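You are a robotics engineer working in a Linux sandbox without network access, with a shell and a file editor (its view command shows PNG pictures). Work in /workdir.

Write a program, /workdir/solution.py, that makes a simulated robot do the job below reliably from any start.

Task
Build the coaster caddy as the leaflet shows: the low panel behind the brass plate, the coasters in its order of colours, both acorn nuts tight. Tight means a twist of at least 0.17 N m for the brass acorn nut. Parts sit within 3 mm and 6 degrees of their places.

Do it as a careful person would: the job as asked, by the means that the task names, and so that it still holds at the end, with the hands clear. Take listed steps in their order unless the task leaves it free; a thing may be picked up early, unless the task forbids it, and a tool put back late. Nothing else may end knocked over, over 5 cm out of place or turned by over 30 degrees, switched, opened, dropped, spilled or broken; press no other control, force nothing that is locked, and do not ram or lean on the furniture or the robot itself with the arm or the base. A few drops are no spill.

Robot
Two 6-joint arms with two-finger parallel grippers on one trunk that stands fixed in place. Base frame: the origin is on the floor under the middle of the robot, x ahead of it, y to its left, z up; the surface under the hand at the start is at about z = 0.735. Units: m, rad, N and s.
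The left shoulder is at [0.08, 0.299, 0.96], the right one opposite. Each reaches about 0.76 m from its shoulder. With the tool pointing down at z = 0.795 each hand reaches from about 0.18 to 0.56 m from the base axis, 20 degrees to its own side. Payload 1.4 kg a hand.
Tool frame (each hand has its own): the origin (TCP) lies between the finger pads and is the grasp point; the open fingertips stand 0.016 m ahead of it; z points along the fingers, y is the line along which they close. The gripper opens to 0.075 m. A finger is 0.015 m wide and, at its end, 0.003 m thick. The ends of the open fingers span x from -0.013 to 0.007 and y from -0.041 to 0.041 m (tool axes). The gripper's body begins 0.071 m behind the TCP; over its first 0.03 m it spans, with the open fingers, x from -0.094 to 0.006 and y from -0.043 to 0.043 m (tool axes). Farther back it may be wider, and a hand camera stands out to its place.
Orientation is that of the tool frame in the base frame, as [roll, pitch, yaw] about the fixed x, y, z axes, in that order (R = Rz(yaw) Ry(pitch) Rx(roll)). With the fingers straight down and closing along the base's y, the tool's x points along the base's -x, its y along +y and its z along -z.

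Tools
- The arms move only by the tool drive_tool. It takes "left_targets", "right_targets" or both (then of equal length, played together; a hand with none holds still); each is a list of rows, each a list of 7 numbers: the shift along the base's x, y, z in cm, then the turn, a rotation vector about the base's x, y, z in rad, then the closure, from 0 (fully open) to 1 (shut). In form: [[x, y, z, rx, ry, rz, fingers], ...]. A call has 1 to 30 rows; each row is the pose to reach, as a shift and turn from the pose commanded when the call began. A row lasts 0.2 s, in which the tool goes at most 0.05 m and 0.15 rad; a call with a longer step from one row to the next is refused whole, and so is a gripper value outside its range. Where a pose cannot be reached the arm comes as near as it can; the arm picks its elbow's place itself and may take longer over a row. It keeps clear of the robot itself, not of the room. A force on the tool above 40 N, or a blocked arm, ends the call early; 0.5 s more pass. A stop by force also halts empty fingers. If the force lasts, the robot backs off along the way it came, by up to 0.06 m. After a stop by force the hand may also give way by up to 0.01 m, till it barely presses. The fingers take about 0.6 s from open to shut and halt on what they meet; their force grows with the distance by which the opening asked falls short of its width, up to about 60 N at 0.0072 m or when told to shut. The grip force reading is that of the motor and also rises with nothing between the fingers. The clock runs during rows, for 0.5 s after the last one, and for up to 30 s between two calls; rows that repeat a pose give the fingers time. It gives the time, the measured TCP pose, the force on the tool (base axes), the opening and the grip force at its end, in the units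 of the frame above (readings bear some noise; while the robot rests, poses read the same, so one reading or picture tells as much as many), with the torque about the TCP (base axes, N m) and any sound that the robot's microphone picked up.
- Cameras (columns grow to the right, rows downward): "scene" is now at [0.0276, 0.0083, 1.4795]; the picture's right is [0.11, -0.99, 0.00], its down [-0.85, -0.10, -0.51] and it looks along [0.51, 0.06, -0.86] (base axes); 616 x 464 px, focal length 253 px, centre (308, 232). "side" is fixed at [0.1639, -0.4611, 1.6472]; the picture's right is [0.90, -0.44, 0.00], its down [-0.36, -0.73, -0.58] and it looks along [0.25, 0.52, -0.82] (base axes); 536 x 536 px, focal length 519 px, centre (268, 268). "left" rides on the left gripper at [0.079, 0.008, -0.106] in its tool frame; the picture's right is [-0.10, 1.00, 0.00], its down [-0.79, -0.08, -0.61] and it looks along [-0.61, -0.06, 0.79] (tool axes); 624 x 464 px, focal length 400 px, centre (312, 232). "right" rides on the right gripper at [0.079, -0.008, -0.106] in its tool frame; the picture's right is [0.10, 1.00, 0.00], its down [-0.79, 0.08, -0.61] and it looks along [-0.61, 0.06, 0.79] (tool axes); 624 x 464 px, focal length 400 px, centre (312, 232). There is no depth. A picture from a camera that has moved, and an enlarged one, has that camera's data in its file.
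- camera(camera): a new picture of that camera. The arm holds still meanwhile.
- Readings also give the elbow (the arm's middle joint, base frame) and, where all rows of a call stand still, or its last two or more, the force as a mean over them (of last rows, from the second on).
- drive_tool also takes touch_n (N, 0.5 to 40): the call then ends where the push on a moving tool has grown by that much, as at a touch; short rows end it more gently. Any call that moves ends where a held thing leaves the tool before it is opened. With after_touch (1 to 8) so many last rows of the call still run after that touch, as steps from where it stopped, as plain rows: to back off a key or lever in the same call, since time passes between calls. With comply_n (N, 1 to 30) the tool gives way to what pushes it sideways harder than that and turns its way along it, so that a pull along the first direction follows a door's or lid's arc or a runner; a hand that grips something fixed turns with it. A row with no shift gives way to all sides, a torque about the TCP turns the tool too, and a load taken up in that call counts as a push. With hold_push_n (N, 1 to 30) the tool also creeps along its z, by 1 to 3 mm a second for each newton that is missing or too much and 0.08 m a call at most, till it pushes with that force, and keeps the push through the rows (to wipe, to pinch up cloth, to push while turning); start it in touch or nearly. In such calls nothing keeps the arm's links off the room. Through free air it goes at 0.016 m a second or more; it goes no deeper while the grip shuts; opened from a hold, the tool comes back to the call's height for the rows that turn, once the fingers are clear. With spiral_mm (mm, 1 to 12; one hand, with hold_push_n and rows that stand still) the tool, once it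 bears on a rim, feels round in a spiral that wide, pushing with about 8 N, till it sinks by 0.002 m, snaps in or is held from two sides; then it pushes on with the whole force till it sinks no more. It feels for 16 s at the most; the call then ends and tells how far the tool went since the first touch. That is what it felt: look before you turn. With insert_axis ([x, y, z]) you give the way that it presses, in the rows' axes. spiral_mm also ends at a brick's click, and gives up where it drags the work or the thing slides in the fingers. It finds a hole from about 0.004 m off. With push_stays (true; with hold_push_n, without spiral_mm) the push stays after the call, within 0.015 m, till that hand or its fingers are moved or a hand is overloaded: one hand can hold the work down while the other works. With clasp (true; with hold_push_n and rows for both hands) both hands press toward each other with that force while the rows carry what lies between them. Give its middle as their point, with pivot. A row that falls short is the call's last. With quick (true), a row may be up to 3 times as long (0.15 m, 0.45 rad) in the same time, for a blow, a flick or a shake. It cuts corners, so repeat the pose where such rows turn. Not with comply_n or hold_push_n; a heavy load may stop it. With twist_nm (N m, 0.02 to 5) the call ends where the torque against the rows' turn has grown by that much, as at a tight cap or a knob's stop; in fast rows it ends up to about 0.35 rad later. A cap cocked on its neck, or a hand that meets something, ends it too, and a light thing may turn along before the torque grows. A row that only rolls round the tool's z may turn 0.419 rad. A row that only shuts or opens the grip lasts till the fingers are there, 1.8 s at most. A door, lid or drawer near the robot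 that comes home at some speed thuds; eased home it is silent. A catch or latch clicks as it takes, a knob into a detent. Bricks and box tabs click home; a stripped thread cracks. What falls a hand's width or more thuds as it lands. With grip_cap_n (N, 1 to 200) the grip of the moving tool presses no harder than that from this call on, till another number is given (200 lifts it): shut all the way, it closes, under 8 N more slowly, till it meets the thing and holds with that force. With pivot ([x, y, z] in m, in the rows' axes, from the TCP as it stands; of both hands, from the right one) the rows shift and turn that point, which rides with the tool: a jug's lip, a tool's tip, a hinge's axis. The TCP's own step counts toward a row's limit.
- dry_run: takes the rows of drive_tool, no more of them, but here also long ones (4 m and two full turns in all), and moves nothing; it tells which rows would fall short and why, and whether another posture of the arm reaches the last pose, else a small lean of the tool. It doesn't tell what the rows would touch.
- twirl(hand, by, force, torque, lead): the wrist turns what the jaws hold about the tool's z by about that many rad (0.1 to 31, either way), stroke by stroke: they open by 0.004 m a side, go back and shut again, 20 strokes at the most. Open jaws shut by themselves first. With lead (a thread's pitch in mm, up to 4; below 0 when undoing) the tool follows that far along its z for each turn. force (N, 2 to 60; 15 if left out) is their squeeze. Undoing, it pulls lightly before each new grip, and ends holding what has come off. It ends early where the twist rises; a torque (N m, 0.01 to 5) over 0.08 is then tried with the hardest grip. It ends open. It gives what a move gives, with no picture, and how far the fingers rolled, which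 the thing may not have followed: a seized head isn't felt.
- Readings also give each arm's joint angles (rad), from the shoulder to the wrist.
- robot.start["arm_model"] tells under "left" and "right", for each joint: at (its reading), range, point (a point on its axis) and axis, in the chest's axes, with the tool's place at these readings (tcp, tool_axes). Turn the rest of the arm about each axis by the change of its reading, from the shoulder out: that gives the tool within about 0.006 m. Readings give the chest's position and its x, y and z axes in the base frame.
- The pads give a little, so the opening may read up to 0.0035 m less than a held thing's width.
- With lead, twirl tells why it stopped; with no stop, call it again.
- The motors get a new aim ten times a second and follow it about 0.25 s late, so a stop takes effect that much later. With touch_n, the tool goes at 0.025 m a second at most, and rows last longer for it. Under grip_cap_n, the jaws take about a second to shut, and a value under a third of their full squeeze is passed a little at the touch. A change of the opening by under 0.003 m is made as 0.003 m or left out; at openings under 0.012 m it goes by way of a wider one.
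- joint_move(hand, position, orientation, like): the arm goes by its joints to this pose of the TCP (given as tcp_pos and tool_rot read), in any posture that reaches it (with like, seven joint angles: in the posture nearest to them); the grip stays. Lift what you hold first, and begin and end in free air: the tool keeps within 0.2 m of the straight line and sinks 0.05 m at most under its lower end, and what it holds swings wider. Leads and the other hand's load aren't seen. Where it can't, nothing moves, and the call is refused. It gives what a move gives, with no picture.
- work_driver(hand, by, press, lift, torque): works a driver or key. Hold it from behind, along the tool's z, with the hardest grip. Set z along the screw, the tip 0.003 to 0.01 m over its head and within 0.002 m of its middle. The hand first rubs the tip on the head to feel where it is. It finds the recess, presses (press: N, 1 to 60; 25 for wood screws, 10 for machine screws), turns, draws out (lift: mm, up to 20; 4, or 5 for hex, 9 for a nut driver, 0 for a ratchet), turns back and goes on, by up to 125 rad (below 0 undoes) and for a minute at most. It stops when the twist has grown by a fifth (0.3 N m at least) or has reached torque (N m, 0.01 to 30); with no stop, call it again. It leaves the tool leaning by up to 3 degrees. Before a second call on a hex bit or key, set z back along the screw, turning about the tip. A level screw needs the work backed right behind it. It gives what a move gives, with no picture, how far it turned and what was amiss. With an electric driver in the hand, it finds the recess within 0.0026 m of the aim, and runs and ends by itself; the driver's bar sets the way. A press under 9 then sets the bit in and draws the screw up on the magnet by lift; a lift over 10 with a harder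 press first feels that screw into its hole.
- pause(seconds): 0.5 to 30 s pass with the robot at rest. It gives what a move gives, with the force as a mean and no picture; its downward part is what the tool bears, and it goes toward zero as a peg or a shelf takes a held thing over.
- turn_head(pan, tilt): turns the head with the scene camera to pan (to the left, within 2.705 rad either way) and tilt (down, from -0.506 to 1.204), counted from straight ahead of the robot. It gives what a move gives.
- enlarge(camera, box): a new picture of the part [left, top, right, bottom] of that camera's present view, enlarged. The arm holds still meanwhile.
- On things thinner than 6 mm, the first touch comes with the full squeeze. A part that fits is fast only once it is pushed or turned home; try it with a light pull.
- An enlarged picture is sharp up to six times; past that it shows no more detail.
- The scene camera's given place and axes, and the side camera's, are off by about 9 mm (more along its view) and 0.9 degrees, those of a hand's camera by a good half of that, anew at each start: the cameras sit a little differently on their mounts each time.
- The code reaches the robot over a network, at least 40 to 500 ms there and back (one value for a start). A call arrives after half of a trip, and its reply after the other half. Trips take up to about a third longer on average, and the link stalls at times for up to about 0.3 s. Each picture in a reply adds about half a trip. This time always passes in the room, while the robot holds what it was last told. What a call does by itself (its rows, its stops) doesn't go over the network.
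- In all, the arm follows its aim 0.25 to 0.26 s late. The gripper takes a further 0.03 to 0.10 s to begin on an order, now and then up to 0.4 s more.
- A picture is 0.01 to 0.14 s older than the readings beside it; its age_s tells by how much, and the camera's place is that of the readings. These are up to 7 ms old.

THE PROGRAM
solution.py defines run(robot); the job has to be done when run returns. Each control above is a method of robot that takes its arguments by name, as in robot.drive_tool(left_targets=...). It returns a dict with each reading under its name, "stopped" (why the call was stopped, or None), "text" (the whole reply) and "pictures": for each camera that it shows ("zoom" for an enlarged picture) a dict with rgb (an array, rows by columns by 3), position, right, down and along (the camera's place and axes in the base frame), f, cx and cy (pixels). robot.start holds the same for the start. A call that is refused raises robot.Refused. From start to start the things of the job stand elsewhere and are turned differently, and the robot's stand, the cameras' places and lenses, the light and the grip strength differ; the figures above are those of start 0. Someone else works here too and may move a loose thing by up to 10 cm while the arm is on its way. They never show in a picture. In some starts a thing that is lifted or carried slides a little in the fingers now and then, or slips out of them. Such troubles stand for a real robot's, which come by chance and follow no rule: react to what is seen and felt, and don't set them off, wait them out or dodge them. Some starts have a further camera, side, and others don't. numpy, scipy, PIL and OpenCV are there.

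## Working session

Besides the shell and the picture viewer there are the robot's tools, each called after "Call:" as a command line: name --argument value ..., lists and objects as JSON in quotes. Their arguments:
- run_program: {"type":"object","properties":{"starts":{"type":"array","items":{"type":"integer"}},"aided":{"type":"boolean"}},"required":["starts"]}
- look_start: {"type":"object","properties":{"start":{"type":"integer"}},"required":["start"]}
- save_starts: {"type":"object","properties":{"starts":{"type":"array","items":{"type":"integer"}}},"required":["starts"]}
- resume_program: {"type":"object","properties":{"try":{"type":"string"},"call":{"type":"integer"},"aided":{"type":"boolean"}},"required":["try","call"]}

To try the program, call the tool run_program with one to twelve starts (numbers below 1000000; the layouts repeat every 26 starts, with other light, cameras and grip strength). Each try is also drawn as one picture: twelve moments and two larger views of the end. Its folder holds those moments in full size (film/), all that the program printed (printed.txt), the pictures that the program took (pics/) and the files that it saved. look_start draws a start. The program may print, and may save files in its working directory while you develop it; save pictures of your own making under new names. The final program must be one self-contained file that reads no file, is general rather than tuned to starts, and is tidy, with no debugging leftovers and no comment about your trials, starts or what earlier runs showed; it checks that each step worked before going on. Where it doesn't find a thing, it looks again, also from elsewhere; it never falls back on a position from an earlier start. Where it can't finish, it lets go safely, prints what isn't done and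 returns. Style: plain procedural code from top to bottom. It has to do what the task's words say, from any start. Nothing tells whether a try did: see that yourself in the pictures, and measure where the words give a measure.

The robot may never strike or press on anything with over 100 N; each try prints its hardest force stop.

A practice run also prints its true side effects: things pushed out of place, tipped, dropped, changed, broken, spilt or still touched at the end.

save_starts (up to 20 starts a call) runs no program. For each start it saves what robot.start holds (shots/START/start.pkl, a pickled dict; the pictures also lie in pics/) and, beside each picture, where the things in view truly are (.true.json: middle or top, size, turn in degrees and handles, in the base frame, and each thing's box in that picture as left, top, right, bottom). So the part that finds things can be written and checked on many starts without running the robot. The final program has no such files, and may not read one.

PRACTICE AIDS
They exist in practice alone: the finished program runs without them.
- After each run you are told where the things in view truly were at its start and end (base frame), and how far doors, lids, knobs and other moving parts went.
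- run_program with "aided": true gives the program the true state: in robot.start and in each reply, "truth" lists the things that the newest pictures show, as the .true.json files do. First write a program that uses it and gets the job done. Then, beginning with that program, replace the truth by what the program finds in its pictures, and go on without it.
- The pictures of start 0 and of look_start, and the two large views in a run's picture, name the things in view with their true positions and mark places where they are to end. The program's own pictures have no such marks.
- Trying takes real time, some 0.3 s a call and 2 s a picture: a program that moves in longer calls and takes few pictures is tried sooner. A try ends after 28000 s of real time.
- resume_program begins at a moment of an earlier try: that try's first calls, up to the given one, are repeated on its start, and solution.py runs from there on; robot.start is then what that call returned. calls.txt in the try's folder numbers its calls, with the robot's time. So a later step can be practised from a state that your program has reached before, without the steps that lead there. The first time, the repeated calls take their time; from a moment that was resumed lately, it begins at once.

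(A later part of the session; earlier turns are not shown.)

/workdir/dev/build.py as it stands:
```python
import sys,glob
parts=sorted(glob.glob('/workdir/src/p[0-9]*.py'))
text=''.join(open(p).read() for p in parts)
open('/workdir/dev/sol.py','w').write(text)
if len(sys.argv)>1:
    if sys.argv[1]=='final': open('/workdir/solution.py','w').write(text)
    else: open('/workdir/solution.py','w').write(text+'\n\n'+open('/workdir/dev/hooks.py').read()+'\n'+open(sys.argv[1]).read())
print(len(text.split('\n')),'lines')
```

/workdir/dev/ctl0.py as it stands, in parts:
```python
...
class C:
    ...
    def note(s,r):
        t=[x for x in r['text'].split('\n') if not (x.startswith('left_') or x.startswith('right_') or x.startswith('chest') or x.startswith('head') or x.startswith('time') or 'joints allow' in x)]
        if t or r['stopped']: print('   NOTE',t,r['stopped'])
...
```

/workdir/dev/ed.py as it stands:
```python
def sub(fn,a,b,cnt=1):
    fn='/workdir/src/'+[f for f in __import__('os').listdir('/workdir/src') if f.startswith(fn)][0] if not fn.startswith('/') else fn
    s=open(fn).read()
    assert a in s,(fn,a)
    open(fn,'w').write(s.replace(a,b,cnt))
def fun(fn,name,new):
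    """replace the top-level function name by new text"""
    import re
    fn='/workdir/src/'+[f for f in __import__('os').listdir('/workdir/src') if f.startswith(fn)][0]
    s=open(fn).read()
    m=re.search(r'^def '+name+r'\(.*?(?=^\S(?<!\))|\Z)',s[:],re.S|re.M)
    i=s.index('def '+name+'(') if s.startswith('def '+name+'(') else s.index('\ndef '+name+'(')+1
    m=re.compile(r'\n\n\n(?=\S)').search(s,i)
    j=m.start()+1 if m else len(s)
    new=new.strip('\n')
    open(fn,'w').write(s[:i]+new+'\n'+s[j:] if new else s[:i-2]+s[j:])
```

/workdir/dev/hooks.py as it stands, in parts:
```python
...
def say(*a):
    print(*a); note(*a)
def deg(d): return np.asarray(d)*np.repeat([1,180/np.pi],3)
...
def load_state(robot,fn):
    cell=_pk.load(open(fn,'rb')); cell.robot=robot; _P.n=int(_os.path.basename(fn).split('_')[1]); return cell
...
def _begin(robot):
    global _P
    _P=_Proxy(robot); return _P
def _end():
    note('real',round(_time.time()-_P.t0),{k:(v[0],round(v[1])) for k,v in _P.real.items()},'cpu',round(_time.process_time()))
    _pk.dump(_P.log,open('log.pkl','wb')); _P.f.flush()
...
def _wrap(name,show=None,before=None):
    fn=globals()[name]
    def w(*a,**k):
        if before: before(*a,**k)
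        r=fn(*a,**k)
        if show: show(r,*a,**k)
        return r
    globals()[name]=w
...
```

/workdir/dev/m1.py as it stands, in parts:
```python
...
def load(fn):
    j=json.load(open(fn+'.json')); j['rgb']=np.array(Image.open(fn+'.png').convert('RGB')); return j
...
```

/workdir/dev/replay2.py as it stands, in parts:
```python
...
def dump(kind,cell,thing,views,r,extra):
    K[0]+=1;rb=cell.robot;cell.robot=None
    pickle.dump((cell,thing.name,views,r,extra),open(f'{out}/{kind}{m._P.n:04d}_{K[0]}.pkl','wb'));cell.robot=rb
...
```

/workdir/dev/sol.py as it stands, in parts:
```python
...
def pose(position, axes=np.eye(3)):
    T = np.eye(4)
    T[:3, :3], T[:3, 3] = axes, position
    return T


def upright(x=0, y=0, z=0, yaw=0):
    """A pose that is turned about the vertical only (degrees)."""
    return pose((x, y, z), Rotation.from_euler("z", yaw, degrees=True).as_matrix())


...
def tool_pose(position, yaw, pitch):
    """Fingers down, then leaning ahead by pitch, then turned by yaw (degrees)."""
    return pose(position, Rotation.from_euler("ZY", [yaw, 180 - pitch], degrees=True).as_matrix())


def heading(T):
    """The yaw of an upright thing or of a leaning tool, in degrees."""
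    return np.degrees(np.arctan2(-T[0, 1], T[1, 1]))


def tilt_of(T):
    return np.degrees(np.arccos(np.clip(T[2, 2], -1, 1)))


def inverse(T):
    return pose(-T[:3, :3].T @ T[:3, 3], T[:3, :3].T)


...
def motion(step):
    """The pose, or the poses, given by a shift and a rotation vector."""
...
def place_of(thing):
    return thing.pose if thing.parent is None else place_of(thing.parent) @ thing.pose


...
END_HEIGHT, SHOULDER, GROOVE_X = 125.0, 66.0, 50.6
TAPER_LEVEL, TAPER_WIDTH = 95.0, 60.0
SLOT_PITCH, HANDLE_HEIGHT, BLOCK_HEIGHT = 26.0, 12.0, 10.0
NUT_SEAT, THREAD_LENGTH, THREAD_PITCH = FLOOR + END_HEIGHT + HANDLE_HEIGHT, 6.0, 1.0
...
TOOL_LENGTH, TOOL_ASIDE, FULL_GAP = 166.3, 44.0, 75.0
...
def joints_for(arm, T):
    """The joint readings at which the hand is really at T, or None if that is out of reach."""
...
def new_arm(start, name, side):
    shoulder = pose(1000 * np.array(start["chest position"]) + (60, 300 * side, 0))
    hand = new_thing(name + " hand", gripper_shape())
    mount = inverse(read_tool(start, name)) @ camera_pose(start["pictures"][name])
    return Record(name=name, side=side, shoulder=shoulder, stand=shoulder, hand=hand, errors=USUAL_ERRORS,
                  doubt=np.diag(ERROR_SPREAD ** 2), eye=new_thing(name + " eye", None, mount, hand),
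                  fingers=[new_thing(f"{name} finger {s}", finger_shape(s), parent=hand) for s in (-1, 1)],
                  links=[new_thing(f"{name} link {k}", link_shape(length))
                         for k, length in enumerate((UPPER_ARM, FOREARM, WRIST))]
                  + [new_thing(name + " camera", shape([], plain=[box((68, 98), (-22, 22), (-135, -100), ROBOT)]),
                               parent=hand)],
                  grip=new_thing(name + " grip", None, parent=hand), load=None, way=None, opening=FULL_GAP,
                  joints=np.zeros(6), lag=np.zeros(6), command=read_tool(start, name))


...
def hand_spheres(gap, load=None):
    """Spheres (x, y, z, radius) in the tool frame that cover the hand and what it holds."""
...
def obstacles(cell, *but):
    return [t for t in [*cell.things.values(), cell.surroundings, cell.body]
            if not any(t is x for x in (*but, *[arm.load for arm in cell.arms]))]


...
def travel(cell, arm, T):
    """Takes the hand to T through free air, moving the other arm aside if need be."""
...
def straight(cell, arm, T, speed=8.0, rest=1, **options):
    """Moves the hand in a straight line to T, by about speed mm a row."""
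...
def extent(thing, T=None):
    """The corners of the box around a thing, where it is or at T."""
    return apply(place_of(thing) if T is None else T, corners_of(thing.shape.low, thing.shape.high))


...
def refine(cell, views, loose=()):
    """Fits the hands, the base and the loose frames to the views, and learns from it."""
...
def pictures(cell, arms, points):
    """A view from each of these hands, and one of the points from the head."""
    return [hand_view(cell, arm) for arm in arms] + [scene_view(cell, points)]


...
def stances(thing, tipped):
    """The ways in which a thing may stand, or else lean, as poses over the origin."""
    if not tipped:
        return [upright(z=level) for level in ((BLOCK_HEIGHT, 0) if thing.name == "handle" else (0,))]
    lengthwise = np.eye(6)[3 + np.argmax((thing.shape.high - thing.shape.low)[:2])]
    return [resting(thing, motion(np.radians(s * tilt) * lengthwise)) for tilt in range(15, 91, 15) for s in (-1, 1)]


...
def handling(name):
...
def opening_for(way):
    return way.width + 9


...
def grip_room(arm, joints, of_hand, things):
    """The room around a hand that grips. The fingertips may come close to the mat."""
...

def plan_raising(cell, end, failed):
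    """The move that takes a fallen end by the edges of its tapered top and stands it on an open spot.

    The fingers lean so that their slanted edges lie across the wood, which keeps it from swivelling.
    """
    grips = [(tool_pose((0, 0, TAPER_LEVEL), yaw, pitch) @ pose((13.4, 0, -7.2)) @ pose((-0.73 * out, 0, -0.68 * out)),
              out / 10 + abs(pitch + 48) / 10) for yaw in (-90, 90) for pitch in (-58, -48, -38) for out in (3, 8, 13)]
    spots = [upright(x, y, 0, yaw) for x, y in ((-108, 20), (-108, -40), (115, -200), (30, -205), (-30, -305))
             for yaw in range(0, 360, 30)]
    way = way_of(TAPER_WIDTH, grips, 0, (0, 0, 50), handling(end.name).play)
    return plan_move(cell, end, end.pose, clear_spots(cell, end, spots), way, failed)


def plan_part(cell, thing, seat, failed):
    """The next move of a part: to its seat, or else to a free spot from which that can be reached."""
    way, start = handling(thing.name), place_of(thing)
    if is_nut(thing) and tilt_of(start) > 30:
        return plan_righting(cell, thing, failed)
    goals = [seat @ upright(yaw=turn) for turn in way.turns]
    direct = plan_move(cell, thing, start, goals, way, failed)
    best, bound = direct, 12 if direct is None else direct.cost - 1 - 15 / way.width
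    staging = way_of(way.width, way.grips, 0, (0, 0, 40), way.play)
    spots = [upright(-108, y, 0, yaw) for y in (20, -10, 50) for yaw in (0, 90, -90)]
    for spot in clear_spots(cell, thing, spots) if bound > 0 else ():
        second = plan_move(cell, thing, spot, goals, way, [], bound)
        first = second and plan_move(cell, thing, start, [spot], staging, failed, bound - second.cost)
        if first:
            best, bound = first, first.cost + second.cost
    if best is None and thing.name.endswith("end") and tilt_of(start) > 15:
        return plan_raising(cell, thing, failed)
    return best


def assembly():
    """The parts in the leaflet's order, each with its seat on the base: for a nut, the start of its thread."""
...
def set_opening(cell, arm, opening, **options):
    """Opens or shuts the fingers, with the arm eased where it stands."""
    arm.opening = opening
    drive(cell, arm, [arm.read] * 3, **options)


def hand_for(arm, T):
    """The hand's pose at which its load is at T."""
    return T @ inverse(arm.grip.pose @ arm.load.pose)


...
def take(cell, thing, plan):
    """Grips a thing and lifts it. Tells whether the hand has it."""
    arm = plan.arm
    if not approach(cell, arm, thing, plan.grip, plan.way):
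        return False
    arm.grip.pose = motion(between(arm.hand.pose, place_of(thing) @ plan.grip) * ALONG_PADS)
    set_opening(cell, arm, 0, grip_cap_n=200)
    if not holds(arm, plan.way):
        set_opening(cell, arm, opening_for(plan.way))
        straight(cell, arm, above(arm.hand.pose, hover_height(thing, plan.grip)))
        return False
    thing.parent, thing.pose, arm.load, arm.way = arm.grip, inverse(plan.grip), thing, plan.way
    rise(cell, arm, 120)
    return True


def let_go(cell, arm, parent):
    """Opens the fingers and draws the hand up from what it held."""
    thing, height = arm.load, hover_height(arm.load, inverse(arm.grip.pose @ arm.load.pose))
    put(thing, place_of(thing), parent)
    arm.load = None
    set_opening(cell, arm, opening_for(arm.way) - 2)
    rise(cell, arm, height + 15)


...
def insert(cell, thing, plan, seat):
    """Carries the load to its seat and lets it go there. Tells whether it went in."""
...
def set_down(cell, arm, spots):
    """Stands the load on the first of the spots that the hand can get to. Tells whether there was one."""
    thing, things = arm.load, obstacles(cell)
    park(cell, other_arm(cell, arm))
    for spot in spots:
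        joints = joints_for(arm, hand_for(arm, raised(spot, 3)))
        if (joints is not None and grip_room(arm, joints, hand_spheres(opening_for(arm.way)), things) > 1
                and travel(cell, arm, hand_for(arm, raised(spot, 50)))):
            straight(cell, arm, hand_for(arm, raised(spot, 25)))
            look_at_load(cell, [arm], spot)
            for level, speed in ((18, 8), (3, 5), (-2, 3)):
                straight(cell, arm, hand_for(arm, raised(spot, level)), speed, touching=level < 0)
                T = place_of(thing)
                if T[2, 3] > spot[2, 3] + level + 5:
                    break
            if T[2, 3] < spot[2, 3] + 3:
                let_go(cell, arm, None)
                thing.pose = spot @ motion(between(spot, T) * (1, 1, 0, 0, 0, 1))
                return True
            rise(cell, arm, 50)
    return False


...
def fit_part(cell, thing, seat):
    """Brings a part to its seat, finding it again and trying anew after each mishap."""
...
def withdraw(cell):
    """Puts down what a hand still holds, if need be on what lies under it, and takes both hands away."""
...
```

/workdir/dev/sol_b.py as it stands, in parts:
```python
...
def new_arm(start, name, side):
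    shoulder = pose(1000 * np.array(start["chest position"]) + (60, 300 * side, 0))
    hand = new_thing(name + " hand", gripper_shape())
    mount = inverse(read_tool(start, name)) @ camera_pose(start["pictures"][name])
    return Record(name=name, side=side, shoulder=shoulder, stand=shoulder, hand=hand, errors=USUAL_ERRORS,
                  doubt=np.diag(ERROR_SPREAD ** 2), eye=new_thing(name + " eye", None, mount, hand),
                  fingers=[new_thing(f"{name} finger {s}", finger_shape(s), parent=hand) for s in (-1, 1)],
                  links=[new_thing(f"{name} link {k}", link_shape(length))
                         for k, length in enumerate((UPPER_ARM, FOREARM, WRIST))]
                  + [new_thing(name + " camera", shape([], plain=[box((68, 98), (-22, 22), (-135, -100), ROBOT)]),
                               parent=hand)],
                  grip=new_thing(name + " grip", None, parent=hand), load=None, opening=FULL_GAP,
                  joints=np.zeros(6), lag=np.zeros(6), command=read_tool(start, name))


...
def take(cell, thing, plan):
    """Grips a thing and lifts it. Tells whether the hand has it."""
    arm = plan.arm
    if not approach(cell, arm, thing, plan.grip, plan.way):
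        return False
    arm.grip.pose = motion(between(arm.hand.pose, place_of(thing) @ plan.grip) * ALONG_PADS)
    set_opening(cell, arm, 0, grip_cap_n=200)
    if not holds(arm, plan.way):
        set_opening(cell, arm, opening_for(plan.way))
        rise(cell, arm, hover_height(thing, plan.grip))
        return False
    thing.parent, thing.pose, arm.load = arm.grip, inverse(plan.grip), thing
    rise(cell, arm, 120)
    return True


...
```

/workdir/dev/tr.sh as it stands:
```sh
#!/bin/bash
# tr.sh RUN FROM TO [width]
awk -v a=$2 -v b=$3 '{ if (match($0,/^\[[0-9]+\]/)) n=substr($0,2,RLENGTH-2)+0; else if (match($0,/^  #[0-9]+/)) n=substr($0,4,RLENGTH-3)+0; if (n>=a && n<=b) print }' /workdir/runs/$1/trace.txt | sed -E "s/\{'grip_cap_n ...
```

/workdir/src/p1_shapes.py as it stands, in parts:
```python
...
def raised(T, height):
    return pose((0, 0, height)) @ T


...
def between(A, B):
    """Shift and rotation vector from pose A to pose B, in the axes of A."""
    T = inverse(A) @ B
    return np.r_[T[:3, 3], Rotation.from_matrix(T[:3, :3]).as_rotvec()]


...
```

```bash
cd /workdir/dev; export OMP_NUM_THREADS=1
cat > t20.py <<'E'
from sol import *
import pickle,glob,sys,time
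np.set_printoptions(precision=1,suppress=True,linewidth=200)
cell,name,views,_,a=pickle.load(open('/tmp/finds/026_start105/after0116_24.pkl','rb'));th=cell.things[name]
for n in ('left nut','right nut'): cell.things[n].pose=upright(140,-340)
def G(yaw,pitch,out): return tool_pose((0, 0, TAPER_LEVEL), yaw, pitch) @ pose((13.4, 0, -7.2)) @ pose((-0.73 * out, 0, -0.68 * out))
for x,y,z,yaw,roll in [(30,-190,21.5,0,90),(30,-250,21.5,0,90),(30,-255,21.5,0,-90),(30,-300,21.5,0,-90),(30,-255,8,0,90),(40,-240,21.5,20,90),(40,-260,21.5,-20,-90),(-125,60,8,0,90),(-125,-60,8,0,-90),(30,-200,8,90,90),(-60,-300,8,90,90),(100,-300,8,-90,90)]:
    th.pose=upright(x,y,z,yaw)@motion(np.radians([0,0,0,roll,0,0]));things=obstacles(cell,th);oh=hand_spheres(69);s=''
    for arm in cell.arms:
        for gy in (-90,90):
            for pitch in (-88,-78,-68,-58,-48,-38):
                j=joints_for(arm,th.pose@G(gy,pitch,10))
                if j is not None: s+=f' {arm.name[0]}{gy}/{pitch}:{grip_room(arm,j,oh,things):.0f}'
    t=time.time();p=plan_part(cell,th,place_of(cell.things['base'])@assembly()[th.name],[])
    print((x,y,z,yaw,roll),s,'\n     ',p and (p.arm.name,p.grip[:3,3],round(heading(p.grip)),round(180-tilt_of(p.grip)),p.goal[:3,3],round(heading(p.goal)),round(p.cost,2),p.way.width))
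E
python3 t20.py
```

```text
(30, -190, 21.5, 0, 90)  r90/-88:8 r90/-78:8 r90/-68:8 r90/-58:8 r90/-48:8 r90/-38:8 
      ('right', array([  0. ,  -0.6, 109.5]), 90, 48, array([  30., -205.,    0.]), 180, np.float64(0.87), 60.0)
(30, -250, 21.5, 0, 90)  r90/-88:8 r90/-78:8 r90/-68:8 r90/-58:8 r90/-48:8 r90/-38:8 
      ('right', array([  0. ,  -0.6, 109.5]), 90, 48, array([  30., -205.,    0.]), 180, np.float64(1.04), 60.0)
(30, -255, 21.5, 0, -90)  l-90/-58:-11 l-90/-48:-25 l-90/-38:-23 r-90/-88:4 r-90/-78:5 r-90/-68:1 
      None
(30, -300, 21.5, 0, -90)  l-90/-48:-9 l-90/-38:-17 r-90/-88:-2 r-90/-78:-10 r-90/-68:-7 
      None
(30, -255, 8, 0, 90)  r90/-88:8 r90/-78:8 r90/-68:8 r90/-58:0 r90/-48:0 r90/-38:0 
      ('right', array([  0. ,   9.3, 108.6]), 90, 48, array([  30., -205.,    0.]), 180, np.float64(2.06), 60.0)
(40, -240, 21.5, 20, 90)  r90/-88:8 r90/-78:8 r90/-68:8 
      None
(40, -260, 21.5, -20, -90)  
      None
(-125, 60, 8, 0, 90)  r90/-88:8 r90/-78:8 r90/-68:8 r90/-58:0 r90/-48:0 r90/-38:0 
      None
(-125, -60, 8, 0, -90)  l-90/-88:8 l-90/-78:8 l-90/-68:8 l-90/-58:0 l-90/-48:0 l-90/-38:0 
      None
(30, -200, 8, 90, 90)  
      None
(-60, -300, 8, 90, 90)  
      None
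(100, -300, 8, -90, 90)  r90/-88:5 r90/-78:5 r90/-68:5 r90/-58:0 r90/-48:0 r90/-38:0 
      ('right', array([  0. ,   9.3, 108.6]), 90, 48, array([  30., -205.,    0.]), 180, np.float64(2.29), 60.0)
```

```bash
cd /workdir/dev; export OMP_NUM_THREADS=1
cat > e11.py <<'E'
_wrap('look_at_load',lambda r,cell,arms,goal:note('LOAD',deg(between(np.eye(4),arms[0].grip.pose))))
_wrap('set_down',lambda r,*a:note('SET_DOWN',r))
def run(robot):
    robot=_begin(robot)
    _pk.dump(robot.start,open('start.pkl','wb'))
    cell=load_state(robot,'/workdir/dev/state_0116_lying.pkl');seats=assembly()
    global rise
    _rise=rise
    def rise(cell,arm,h):
        r=_rise(cell,arm,h)
        if arm.load and h==120: refine(cell,pictures(cell,[arm],extent(arm.load)))
        return r
    try: fit_part(cell,cell.things['left end'],seats['left end'])
    except Unfinished as e:
        say(e);withdraw(cell)
    _end()
E
python3 build.py e11.py; sed -n 1,3p ../runs/026_start105/calls.txt; grep -n "" ../runs/026_start105/calls.txt | sed -n '110,122p' | cut -c1-120
```

```text
1965 lines
1 2.3 s drive_tool
2 4.2 s drive_tool
3 5.7 s turn_head
110:110 292.3 s drive_tool
111:111 292.5 s camera
112:112 301.5 s drive_tool
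113:113 301.7 s camera
114:114 311.8 s drive_tool
115:115 312.0 s enlarge
116:116 342.4 s enlarge
117:117 378.0 s drive_tool
118:118 378.3 s camera
119:119 378.6 s enlarge
120:120 381.0 s drive_tool
121:121 383.2 s drive_tool
122:122 384.7 s drive_tool
```

Call:
resume_program --try "026_start105" --call 116

```text
start 105: the program ran to its end; ended at 719 s after 36 calls; force stops 0; side effects: caddy end0 on the floor; picture: runs/027_start105/film.png
truly, at the start (base frame, m): walnut caddy end middle [0.48, -0.113, 0.806], turned 90.0 degrees; walnut caddy end middle [0.48, -0.183, 0.806], turned 90.0 degrees; tall leather panel middle [0.405, 0.302, 0.776], turned -90.0 degrees; low leather panel middle [0.35, 0.302, 0.762], turned -90.0 degrees; small burgundy coaster middle [0.49, 0.281, 0.789], turned -90.0 degrees; small green coaster middle [0.49, 0.392, 0.789], turned -90.0 degrees; small black coaster middle [0.49, 0.207, 0.789], turned -90.0 degrees; small black coaster middle [0.49, 0.318, 0.789], turned -90.0 degrees; small green coaster middle [0.49, 0.244, 0.789], turned -90.0 degrees; small burgundy coaster middle [0.49, 0.355, 0.789], turned -90.0 degrees; caddy handle middle [0.36, -0.153, 0.76], turned -90.0 degrees; brass acorn nut middle [0.439, -0.239, 0.754], turned 111.0 degrees; brass acorn nut middle [0.5, -0.253, 0.754], turned -90.0 degrees; brass letter h type middle [0.52, 0.478, 0.754], turned 0.0 degrees; brass letter y type middle [0.52, 0.538, 0.754], turned 87.0 degrees; brass star type middle [0.52, 0.597, 0.754], turned -86.0 degrees
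truly, at the end (base frame, m): walnut caddy end middle [-0.176, -0.397, 0.008], turned -97.0 degrees; walnut caddy end middle [0.449, -0.037, 0.816], turned 90.0 degrees; tall leather panel middle [0.405, 0.302, 0.776], turned -90.0 degrees; low leather panel middle [0.35, 0.302, 0.762], turned -90.0 degrees; small burgundy coaster middle [0.49, 0.281, 0.789], turned -90.0 degrees; small green coaster middle [0.49, 0.392, 0.789], turned -90.0 degrees; small black coaster middle [0.49, 0.207, 0.789], turned -90.0 degrees; small black coaster middle [0.49, 0.318, 0.789], turned -90.0 degrees; small green coaster middle [0.49, 0.244, 0.789], turned -90.0 degrees; small burgundy coaster middle [0.49, 0.355, 0.789], turned -90.0 degrees; caddy handle middle [0.36, -0.153, 0.76], turned -90.0 degrees; brass acorn nut middle [0.439, -0.239, 0.754], turned 111.0 degrees; brass acorn nut middle [0.5, -0.253, 0.754], turned -90.0 degrees; brass letter h type middle [0.52, 0.478, 0.754], turned 0.0 degrees; brass letter y type middle [0.52, 0.538, 0.754], turned 87.0 degrees; brass star type middle [0.52, 0.597, 0.754], turned -86.0 degrees
the left end is nowhere to be seen on the board
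```

```bash
cd /workdir; dev/tr.sh 027_start105 116 132 220 | head -40
```

```text
[116] PLAN left end r at [0. 9. 109.] yaw 90 pitch -48 goal [30. -205. 0.] 180 cost 2.38 drop 0
 #117 t350.8 r24 F[-1.3, -1.0, -0.5] Mz0.01 gap 69.1 0.1 
[119] look board:210/0.90 base:218/0.67 left end:291/0.04 rel base [0.13 0.18 0.05]
[119] SNAP left end [57.37 -123.87 12.96 92.83 0.75 -1.5 ]
[119] TAKE left end False
[121] look board:209/0.89 base:221/0.67 left end:291/0.04 rel base [0.17 0.16 0.03]
[121] SNAP left end [57.32 -123.73 13.36 92.47 -0.02 -0.69]
 #122 t361.2 r23 F[-1.3, 0.6, -1.0] Mz-0.01 gap 69.1 0.1 
[123] look board:125/0.94 base:240/0.86 rel base [-0.04 0.12 0.08]
[123] LOOK_FOR left end False [57.62 -128.73 23.11 88.87 0.04 -0. ] None
[124] look board:206/0.95 base:171/0.80 rel base [-0.18 0.1 0.15]
[124] SNAP left end [16.69 -99.72 -0. -0.04 -0.02 -8.28]
[124] LOOK_FOR left end False [57.62 -128.73 23.11 88.87 0.04 -0. ] None
[125] look board:286/0.76 base:230/0.75 rel base [-0.05 -0. 0.12]
[125] LOOK_FOR left end False [57.62 -128.73 23.11 88.87 0.04 -0. ] None
 #126 t380.4 r19 F[0.5, -0.2, -0.6] Mz0.02 gap 69.1 0.0 
[127] look board:110/0.86 base:383/0.86 rel base [0.11 -0.01 -0. ]
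[127] SNAP left end [68.22 -128.47 35.77 88.86 4.44 -4.61]
[127] LOOK_FOR left end False [57.62 -128.73 23.11 88.87 0.04 -0. ] None
 #128 t391.6 r14 F[-1.2, -1.4, -0.5] Mz0.0 gap 69.1 0.1 
[129] look board:119/0.97 base:95/0.84 rel base [-0.19 0.02 -0.02]
[129] SNAP left end [59.59 -128.53 33.36 88.84 -3.12 3.22]
[129] LOOK_FOR left end False [57.62 -128.73 23.11 88.87 0.04 -0. ] None
 #130 t405.4 r26 F[0.0, 0.4, 0.2] Mz-0.04 gap 69.1 0.0 
[131] look board:180/0.94 base:88/0.92 rel base [0.05 -0.01 0.1 ]
[131] LOOK_FOR left end False [57.62 -128.73 23.11 88.87 0.04 -0. ] None
 #132 t417.3 r19 F[1.2, -0.2, 0.8] Mz0.01 gap 69.1 0.0 
```

```bash
cd /workdir/dev; export OMP_NUM_THREADS=1; python3 a3.py 022 2>&1 | cut -c1-220 | head -50; ls ../runs/022_start10[1247]/*.pkl
```

```text
022_start100 re:snapG@50 re:enter30@75 STOP@#386stopped in row 11 (right hand): the held thing left the tool h:found@390 {'tp': 2, 'fbc': 2, 'sbc': 2} Mz [] off 0.98
022_start101  {'tp': 2, 'fbc': 2, 'sbc': 2} Mz [] off 1.0
022_start102 le:enter41@142 {'tp': 2, 'fbc': 2, 'sbc': 2} Mz [] off 1.66
022_start103 re:snapG@47 re:snapG@51 re:enter77@119 re:ENTER Fal@119 re:INSERT ri@121 re:enter154@196 re:ENTER Fal@196 re:INSERT ri@198 re:PUT_ASIDE@208 re:found@210 tp:snapG@330 fbc:snapG@496 h:snapG@553 h:snapG@563 h:s
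022_start104 le:enter23@120 tp:snapG@158 ln:take-fail@519 ln:found@521 ln:enter18@564 {'fbc': 2, 'sbc': 2, 'ln': 3} Mz [] off 1.49
022_start105 STOP@#81stopped in row 8 (right hand): the held thing left the tool; le:snap@93  Mz [] off 0.9
022_start106 h:enter25@400 ln:enter18@559 {'tp': 2, 'fbc': 2, 'sbc': 2} Mz [] off 1.42
022_start107 le:enter21@120 {'tp': 2, 'fbc': 2, 'sbc': 2} Mz [] off 1.7
022_start108 re:snapG@50 re:enter23@68 rn:enter18@427 {'tp': 2, 'fbc': 2, 'sbc': 2} Mz [] off 1.58
022_start109 le:snapG@102 le:enter51@148 tp:enter18@205 rn:enter18@463 ln:enter18@599 {'tp': 2, 'fbc': 2, 'sbc': 2} Mz [] off 1.35
022_start86 le:enter30@127 tp:snapG@152 tp:snapG@181 ln:enter25@564 {'tp': 2, 'fbc': 2, 'sbc': 2} Mz [] off 1.38
022_start96 le:enter24@122 h:enter24@399 ln:enter18@556 {'tp': 2, 'fbc': 2, 'sbc': 2} Mz [] off 1.47
../runs/022_start101/log.pkl
../runs/022_start101/start.pkl
../runs/022_start101/state_0037_ready.pkl
../runs/022_start101/state_0071_right_end.pkl
../runs/022_start101/state_0125_left_end.pkl
../runs/022_start101/state_0175_tall_panel.pkl
../runs/022_start101/state_0207_low_panel.pkl
../runs/022_start101/state_0233_first_black_coaster.pkl
../runs/022_start101/state_0259_second_black_coaster.pkl
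../runs/022_start101/state_0284_first_green_coaster.pkl
../runs/022_start101/state_0310_second_green_coaster.pkl
../runs/022_start101/state_0336_first_burgundy_coaster.pkl
../runs/022_start101/state_0361_second_burgundy_coaster.pkl
../runs/022_start101/state_0392_handle.pkl
../runs/022_start101/state_0418_right_nut.pkl
../runs/022_start101/state_0517_tight_right_nut.pkl
../runs/022_start101/state_0542_left_nut.pkl
../runs/022_start101/state_0647_tight_left_nut.pkl
../runs/022_start102/log.pkl
../runs/022_start102/start.pkl
../runs/022_start102/state_0038_ready.pkl
../runs/022_start102/state_0074_right_end.pkl
../runs/022_start102/state_0155_left_end.pkl
../runs/022_start102/state_0205_tall_panel.pkl
../runs/022_start102/state_0239_low_panel.pkl
../runs/022_start102/state_0268_first_black_coaster.pkl
../runs/022_start102/state_0293_second_black_coaster.pkl
../runs/022_start102/state_0319_first_green_coaster.pkl
../runs/022_start102/state_0345_second_green_coaster.pkl
../runs/022_start102/state_0373_first_burgundy_coaster.pkl
../runs/022_start102/state_0398_second_burgundy_coaster.pkl
../runs/022_start102/state_0430_handle.pkl
../runs/022_start102/state_0456_right_nut.pkl
../runs/022_start102/state_0555_tight_right_nut.pkl
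../runs/022_start102/state_0580_left_nut.pkl
../runs/022_start102/state_0682_tight_left_nut.pkl
../runs/022_start104/log.pkl
../runs/022_start104/start.pkl
../runs/022_start104/state_0038_ready.pkl
../runs/022_start104/state_0072_right_end.pkl
../runs/022_start104/state_0133_left_end.pkl
../runs/022_start104/state_0164_tall_panel.pkl
../runs/022_start104/state_0194_low_panel.pkl
../runs/022_start104/state_0219_first_black_coaster.pkl
../runs/022_start104/state_0244_second_black_coaster.pkl
../runs/022_start104/state_0271_first_green_coaster.pkl
../runs/022_start104/state_0296_second_green_coaster.pkl
../runs/022_start104/state_0321_first_burgundy_coaster.pkl
../runs/022_start104/state_0346_second_burgundy_coaster.pkl
../runs/022_start104/state_0375_handle.pkl
../runs/022_start104/state_0400_right_nut.pkl
../runs/022_start104/state_0516_tight_right_nut.pkl
../runs/022_start104/state_0570_left_nut.pkl
../runs/022_start104/state_0670_tight_left_nut.pkl
../runs/022_start107/log.pkl
../runs/022_start107/start.pkl
../runs/022_start107/state_0037_ready.pkl
../runs/022_start107/state_0073_right_end.pkl
../runs/022_start107/state_0134_left_end.pkl
../runs/022_start107/state_0184_tall_panel.pkl
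../runs/022_start107/state_0216_low_panel.pkl
../runs/022_start107/state_0242_first_black_coaster.pkl
../runs/022_start107/state_0268_second_black_coaster.pkl
../runs/022_start107/state_0296_first_green_coaster.pkl
../runs/022_start107/state_0322_second_green_coaster.pkl
../runs/022_start107/state_0349_first_burgundy_coaster.pkl
../runs/022_start107/state_0374_second_burgundy_coaster.pkl
../runs/022_start107/state_0403_handle.pkl
../runs/022_start107/state_0429_right_nut.pkl
../runs/022_start107/state_0533_tight_right_nut.pkl
../runs/022_start107/state_0558_left_nut.pkl
../runs/022_start107/state_0669_tight_left_nut.pkl
```

```bash
cd /workdir/dev; export OMP_NUM_THREADS=1
cat > e12.py <<'E'
DROPS=[(30,-170,17,22),(20,-153,16,-20)]
_wrap('look_at_load',lambda r,cell,arms,goal:note('LOAD',deg(between(np.eye(4),arms[0].grip.pose))))
_wrap('set_down',lambda r,*a:note('SET_DOWN',r))
_take=take
def take(cell,thing,plan):
    origin=place_of(thing)
    r=_take(cell,thing,plan);arm=plan.arm
    if r and plan.way.width>20: refine(cell,pictures(cell,[arm],extent(arm.load)))
    if r and DROPS and plan.way.width==16:
        x,y,z,turn=DROPS.pop(0)
        for yaw in (0,180):
            T=upright(x,y,z)@motion(np.radians([0,0,0,turn,0,0]))@upright(yaw=yaw)
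            if joints_for(arm,hand_for(arm,T)) is not None and travel(cell,arm,hand_for(arm,raised(T,30))): break
        else: note('NO DROP');return r
        straight(cell,arm,hand_for(arm,T))
        arm.load=None;set_opening(cell,arm,75);rise(cell,arm,100);set_opening(cell,arm,0)
        note('DROPPED',thing.name)
        raise Slipped
    return r
def run(robot):
    robot=_begin(robot)
    _pk.dump(robot.start,open('start.pkl','wb'))
    cell=load_state(robot,'/workdir/runs/022_start101/state_0071_right_end.pkl');seats=assembly()
    try: fit_part(cell,cell.things['left end'],seats['left end'])
    except Unfinished as e:
        say(e);withdraw(cell)
    except Exception: say(_tb.format_exc())
    _end()
E
python3 build.py e12.py
```

```text
1965 lines
```

Call:
resume_program --try "022_start101" --call 71

```text
start 101: the program ran to its end; ended at 589 s after 59 calls; force stops 0; side effects: none; picture: runs/028_start101/film.png
truly, at the start (base frame, m): walnut caddy end middle [0.53, -0.213, 0.806], turned 90.0 degrees; walnut caddy end middle [0.53, -0.283, 0.806], turned 90.0 degrees; tall leather panel middle [0.455, 0.202, 0.776], turned -90.0 degrees; low leather panel middle [0.4, 0.202, 0.762], turned -90.0 degrees; small burgundy coaster middle [0.54, 0.181, 0.789], turned -90.0 degrees; small green coaster middle [0.54, 0.292, 0.789], turned -90.0 degrees; small black coaster middle [0.54, 0.107, 0.789], turned -90.0 degrees; small black coaster middle [0.54, 0.218, 0.789], turned -90.0 degrees; small green coaster middle [0.54, 0.144, 0.789], turned -90.0 degrees; small burgundy coaster middle [0.54, 0.255, 0.789], turned -90.0 degrees; caddy handle middle [0.41, -0.253, 0.76], turned -90.0 degrees; brass acorn nut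 middle [0.485, -0.353, 0.754], turned -90.0 degrees; brass acorn nut middle [0.542, -0.343, 0.754], turned -127.0 degrees; caddy base middle [0.5, -0.043, 0.822], turned -90.0 degrees; caddy project board middle [0.5, -0.043, 0.752], turned -90.0 degrees; brass letter y type middle [0.57, 0.438, 0.754], turned 87.0 degrees
truly, at the end (base frame, m): walnut caddy end middle [0.535, -0.229, 0.766], turned 62.0 degrees; walnut caddy end middle [0.5, -0.137, 0.816], turned 90.0 degrees; tall leather panel middle [0.455, 0.202, 0.776], turned -90.0 degrees; low leather panel middle [0.4, 0.202, 0.762], turned -90.0 degrees; small burgundy coaster middle [0.54, 0.181, 0.789], turned -90.0 degrees; small green coaster middle [0.54, 0.292, 0.789], turned -90.0 degrees; small black coaster middle [0.54, 0.107, 0.789], turned -90.0 degrees; small black coaster middle [0.54, 0.218, 0.789], turned -90.0 degrees; small green coaster middle [0.54, 0.144, 0.789], turned -90.0 degrees; small burgundy coaster middle [0.54, 0.255, 0.789], turned -90.0 degrees; caddy handle middle [0.41, -0.253, 0.76], turned -90.0 degrees; brass acorn nut middle [0.485, -0.353, 0.754], turned -90.0 degrees; brass acorn nut middle [0.542, -0.343, 0.754], turned -127.0 degrees; brass letter y type middle [0.57, 0.438, 0.754], turned 87.0 degrees; brass letter h type middle [0.57, 0.378, 0.754], turned 0.0 degrees; brass star type middle [0.57, 0.497, 0.754], turned -86.0 degrees
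the left end is nowhere to be seen on the board
```

```bash
cd /workdir; dev/tr.sh 028_start101 71 280 170 | grep -E 'PLAN|TAKE|LOOK_FOR|DROP|SNAP|INSERT|failed' | head -60; ls runs/028_start101
```

```text
[71] PLAN left end r at [0. 0. 86.] yaw -0 pitch 30 goal [-108. 20. 0.] 90 cost 0.45 drop 0
[80] TAKE left end True
[85] DROPPED left end
[88] LOOK_FOR left end False [30. -170. 0. 0. 0. 0.] None
[89] LOOK_FOR left end False [30. -170. 0. 0. 0. 0.] None
[90] LOOK_FOR left end False [30. -170. 0. 0. 0. 0.] None
[92] LOOK_FOR left end False [30. -170. 0. 0. 0. 0.] None
[94] SNAP left end [42.64 -174.79 0. -0.02 -0.01 1.14]
[94] LOOK_FOR left end False [30. -170. 0. 0. 0. 0.] None
[96] LOOK_FOR left end False [30. -170. 0. 0. 0. 0.] None
[97] travel failed left [-96.23 -95.15 191.09]
[97] travel failed left [-108.48 -218.59 191.09]
[97] travel failed left [6.2 -25.19 191.09]
[98] SNAP left end [43.46 -162.58 5.42 62.37 -14.63 -14.25]
[98] SNAP left end [4.2 -158.84 15.3 10.51 -2.55 0.88]
[98] LOOK_FOR left end False [30. -170. 0. 0. 0. 0.] None
[99] SNAP left end [5.47 -160.03 10.58 10.73 -1.37 0.26]
[99] LOOK_FOR left end True [41.7 -163.65 7.37 81.52 -5.43 -3.79] None
[99] PLAN left end r at [0. 9. 109.] yaw 90 pitch -48 goal [30. -205. 0.] 180 cost 3.11 drop 0
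[102] SNAP left end [31.46 -161.56 21.96 90.02 -0.12 -0.04]
[107] TAKE left end False
[109] SNAP left end [35.47 -146.99 27.85 86.13 -0.8 -3.34]
[111] LOOK_FOR left end False [31.44 -161.55 21.97 90.01 -0.11 -0.02] None
[112] LOOK_FOR left end False [31.44 -161.55 21.97 90.01 -0.11 -0.02] None
[113] SNAP left end [-0.11 297.26 -0. 0.02 -0.06 149.68]
[113] LOOK_FOR left end False [31.44 -161.55 21.97 90.01 -0.11 -0.02] None
[115] LOOK_FOR left end False [31.44 -161.55 21.97 90.01 -0.11 -0.02] None
[117] LOOK_FOR left end False [31.44 -161.55 21.97 90.01 -0.11 -0.02] None
[119] LOOK_FOR left end False [31.44 -161.55 21.97 90.01 -0.11 -0.02] None
[120] travel failed left [-94.79 -86.69 191.09]
[120] travel failed left [-107.04 -210.13 191.09]
[120] travel failed left [7.64 -16.73 191.09]
[121] SNAP left end [46.58 -148.58 12.59 92.88 -4.98 -2.71]
[121] SNAP left end [-82.18 -256.78 14.49 -22.3 -22.51 87.76]
[121] SNAP left end [50.61 -40.8 10.12 -31.12 -24.44 85.47]
[121] SNAP left end [169.21 -218.52 -0.43 32.15 28.92 88.15]
[121] LOOK_FOR left end False [31.44 -161.55 21.97 90.01 -0.11 -0.02] None
[122] SNAP left end [39.52 -147.56 21.98 97.41 -1.56 -0.25]
[122] SNAP left end [43.88 -41.6 19.26 -31.7 -23.71 85.06]
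[122] SNAP left end [166.99 -242.27 6.12 61.3 61.35 73.18]
[122] SNAP left end [175.16 -83.8 2.93 -21.07 -21.12 88.45]
[122] LOOK_FOR left end False [31.44 -161.55 21.97 90.01 -0.11 -0.02] None
[123] SNAP left end [182.69 97.24 -5.1 -32.05 -32.08 85.63]
[123] LOOK_FOR left end False [31.44 -161.55 21.97 90.01 -0.11 -0.02] None
[125] SNAP left end [36.91 -150.71 30.88 93.8 3.38 -8.07]
[125] SNAP left end [159.73 -236.54 12.44 63.35 61.77 66.36]
[125] LOOK_FOR left end False [31.44 -161.55 21.97 90.01 -0.11 -0.02] None
[127] SNAP left end [47.29 -146.1 16.08 99.08 -1.28 3.96]
[127] SNAP left end [53.63 -17.1 5.06 -40.49 -34.27 82.38]
[127] SNAP left end [44.28 -46.91 10.52 -42.55 -30.28 81.47]
[127] SNAP left end [51.15 8.08 9.21 -43.7 -30.7 79.32]
[127] LOOK_FOR left end False [31.44 -161.55 21.97 90.01 -0.11 -0.02] None
[129] LOOK_FOR left end False [31.44 -161.55 21.97 90.01 -0.11 -0.02] None
[130] travel failed left [-94.79 -86.69 191.09]
[130] travel failed left [-107.04 -210.13 191.09]
[130] travel failed left [7.64 -16.73 191.09]
calls.txt
film
film.png
log.pkl
o_0075.jpg
o_0088.jpg
o_0089.jpg
o_0090.jpg
o_0092.jpg
o_0094.jpg
o_0096.jpg
o_0098.jpg
o_0099.jpg
o_0102.jpg
o_0109.jpg
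o_0111.jpg
o_0112.jpg
o_0113.jpg
o_0115.jpg
o_0117.jpg
o_0119.jpg
o_0121.jpg
o_0122.jpg
o_0123.jpg
o_0125.jpg
o_0127.jpg
o_0129.jpg
pics
printed.txt
solution.py
start.pkl
trace.txt
```

```bash
cd /workdir; dev/tr.sh 028_start101 99 110 220
```

```text
[99] look board:235/0.78 base:154/0.84 rel base [-0.03 -0.08 -0.08]
[99] SNAP left end [5.47 -160.03 10.58 10.73 -1.37 0.26]
[99] LOOK_FOR left end True [41.7 -163.65 7.37 81.52 -5.43 -3.79] None
[99] PLAN left end r at [0. 9. 109.] yaw 90 pitch -48 goal [30. -205. 0.] 180 cost 3.11 drop 0
 #100 t315.8 r21 F[-2.2, 0.2, 0.3] Mz-0.05 gap 69.0 0.1 
[102] look board:139/0.86 base:127/0.32 left end:286/0.36 rel base [-0.03 0.03 -0.06]
[102] SNAP left end [31.46 -161.56 21.96 90.02 -0.12 -0.04]
[102] look board:140/0.89 base:88/0.44 left end:279/0.76 rel base [-0.04 0.04 -0.06]
 #103 t319.8 r4 F[-2.3, 1.4, 0.0] Mz0.01 gap 69.0 0.0 
[103] -> err [0.8 -0.67 0.4 -0.03 0.09 0.11]
 #104 t321.7 r6 F[0.1, 0.1, 0.5] Mz0.01 gap 69.0 0.0 
[104] -> err [-0.27 0.63 -0.51 -0.07 0.03 0.1 ]
 #105 t323.6 r3 F[-2.0, 0.8, -0.3] Mz-0.03 gap 0.0 39.7 
 #106 t325.3 r3 F[0.0, -0.4, 0.0] Mz-0.01 gap 69.4 0.1 
 #107 t327.4 r7 F[-0.2, 0.5, -0.2] Mz-0.02 gap 69.4 0.1 
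[107] -> err [1.69 -0.52 1.7 0.04 -0. 0.01]
[107] TAKE left end False
[109] look board:149/0.80 base:78/0.55 left end:302/0.15 rel base [0.09 0.1 -0.11]
[109] SNAP left end [35.47 -146.99 27.85 86.13 -0.8 -3.34]
[109] look board:159/0.88 base:69/0.51 left end:272/0.24 rel base [0.08 0.11 -0.12]
 #110 t335.1 r23 F[1.0, 0.1, 0.3] Mz0.03 gap 69.4 0.0 
```

View /workdir/runs/028_start101/o_0102.jpg

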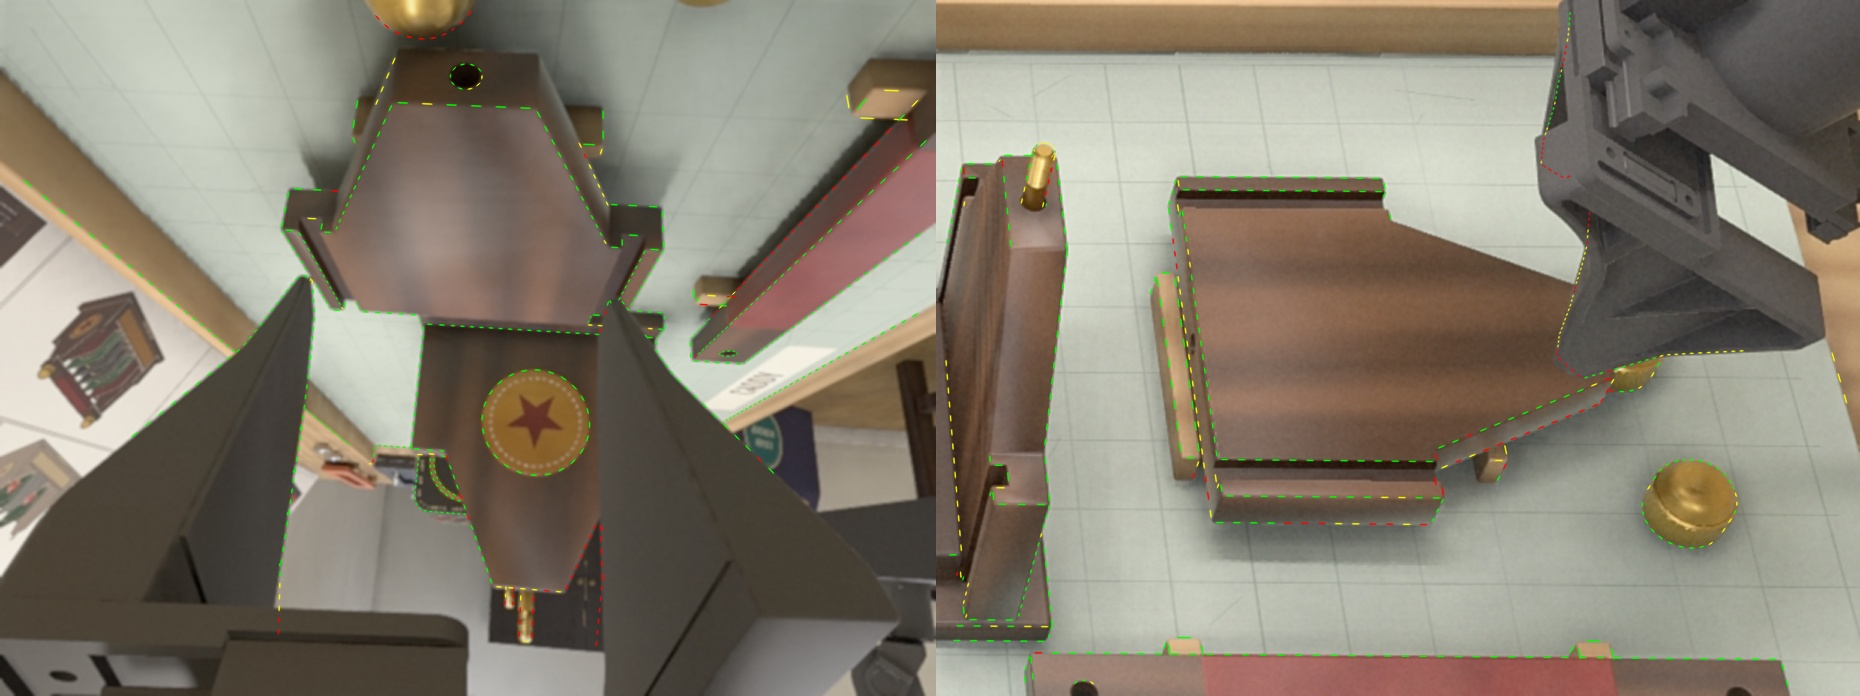

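View /workdir/runs/028_start101/o_0109.jpg

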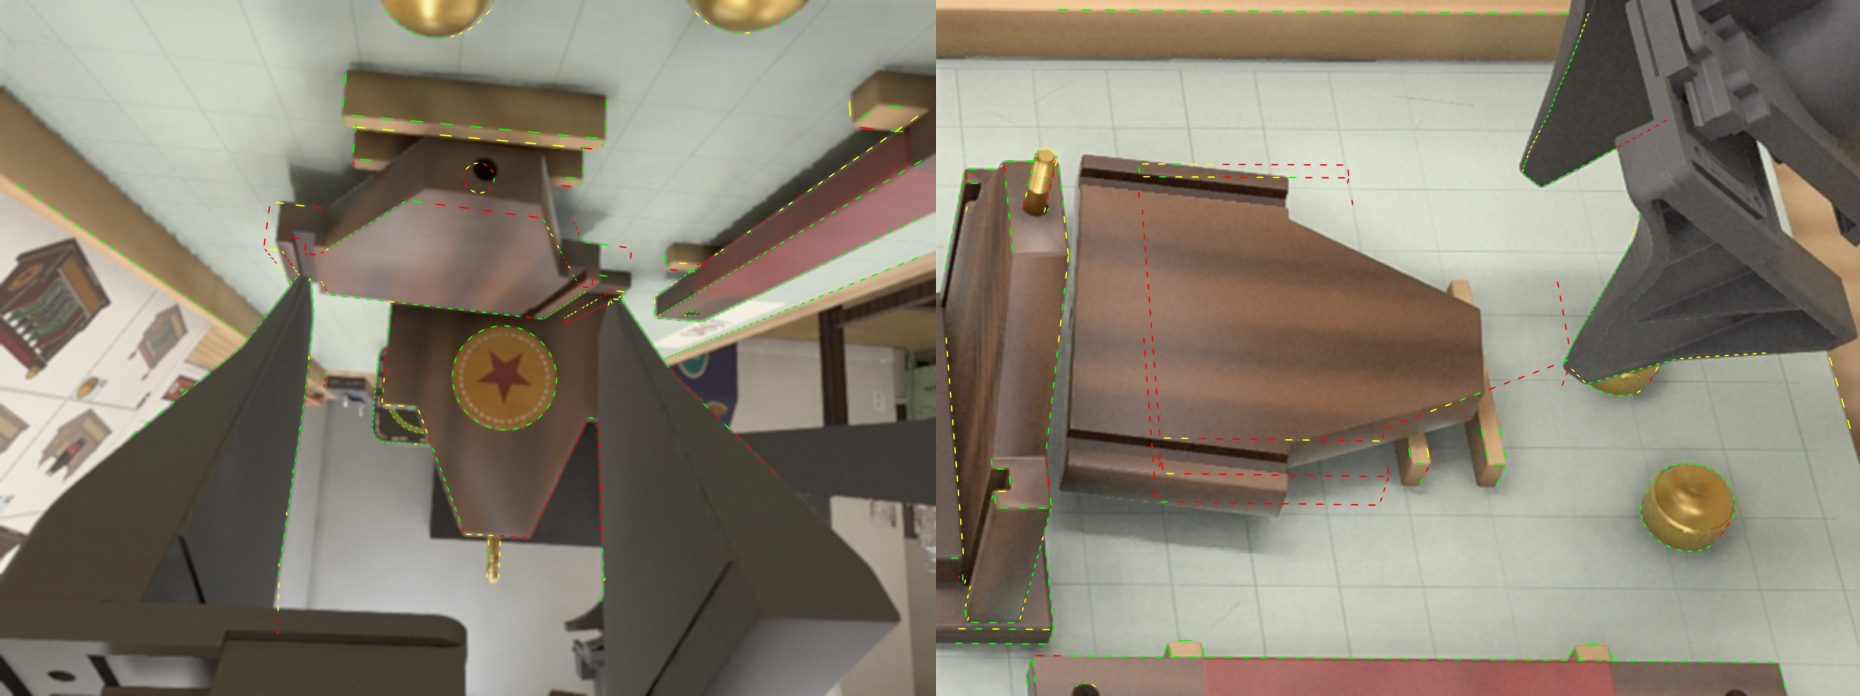

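```bash
cd /workdir/dev; export OMP_NUM_THREADS=1
cat > /tmp/ed3.py <<'E'
import sys;sys.path.insert(0,'/workdir/dev')
from ed import *
fun('p6','plan_raising','')
sub('p6','''    if best is None and thing.name.endswith("end") and tilt_of(start) > 15:
        return plan_raising(cell, thing, failed)
''','')
sub('p1','''TAPER_LEVEL, TAPER_WIDTH = 95.0, 60.0
''','')
sub('p7','''arm.load, arm.way = arm.grip, inverse(plan.grip), thing, plan.way''','''arm.load = arm.grip, inverse(plan.grip), thing''')
sub('p7','def let_go(cell, arm, parent):','def let_go(cell, arm, parent):')
sub('p7','set_opening(cell, arm, opening_for(arm.way) - 2)','set_opening(cell, arm, opening_for(handling(thing.name)) - 2)')
sub('p7','''    thing, things = arm.load, obstacles(cell)
''','''    thing, things = arm.load, obstacles(cell)
    of_hand = hand_spheres(opening_for(handling(thing.name)))
''')
sub('p7','hand_spheres(opening_for(arm.way)), things) > 1','of_hand, things) > 1')
sub('p3','''load=None, way=None, opening=FULL_GAP,''','''load=None, opening=FULL_GAP,''')
sub('p5','for tilt in range(15, 91, 15) for s in (-1, 1)]','for tilt in range(12, 61, 12) for s in (-1, 1)]')
E
python3 /tmp/ed3.py; python3 build.py; python3 lint.py; diff -r ../old/src025 ../src | grep -c '^[<>]'; sed -n '/^def plan_righting/,/^def plan_part/p' sol.py | tail -8
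sed -i 's/^DROPS=.*/DROPS=[(25,-152,15,-22),(50,-135,2,-18)]/' e12.py; python3 build.py e12.py
```

```text
1950 lines
unused top ['run']
fields never read set()
long lines []
72
                 for x, y in ((-115, -40), (-115, 60), (-30, -305), (115, -200)) for yaw in range(0, 360, 45)]
        plan = plan_move(cell, nut, nut.pose, clear_spots(cell, nut, spots), turning, failed)
        if plan:
            return plan
    return None


def plan_part(cell, thing, seat, failed):
1950 lines
```

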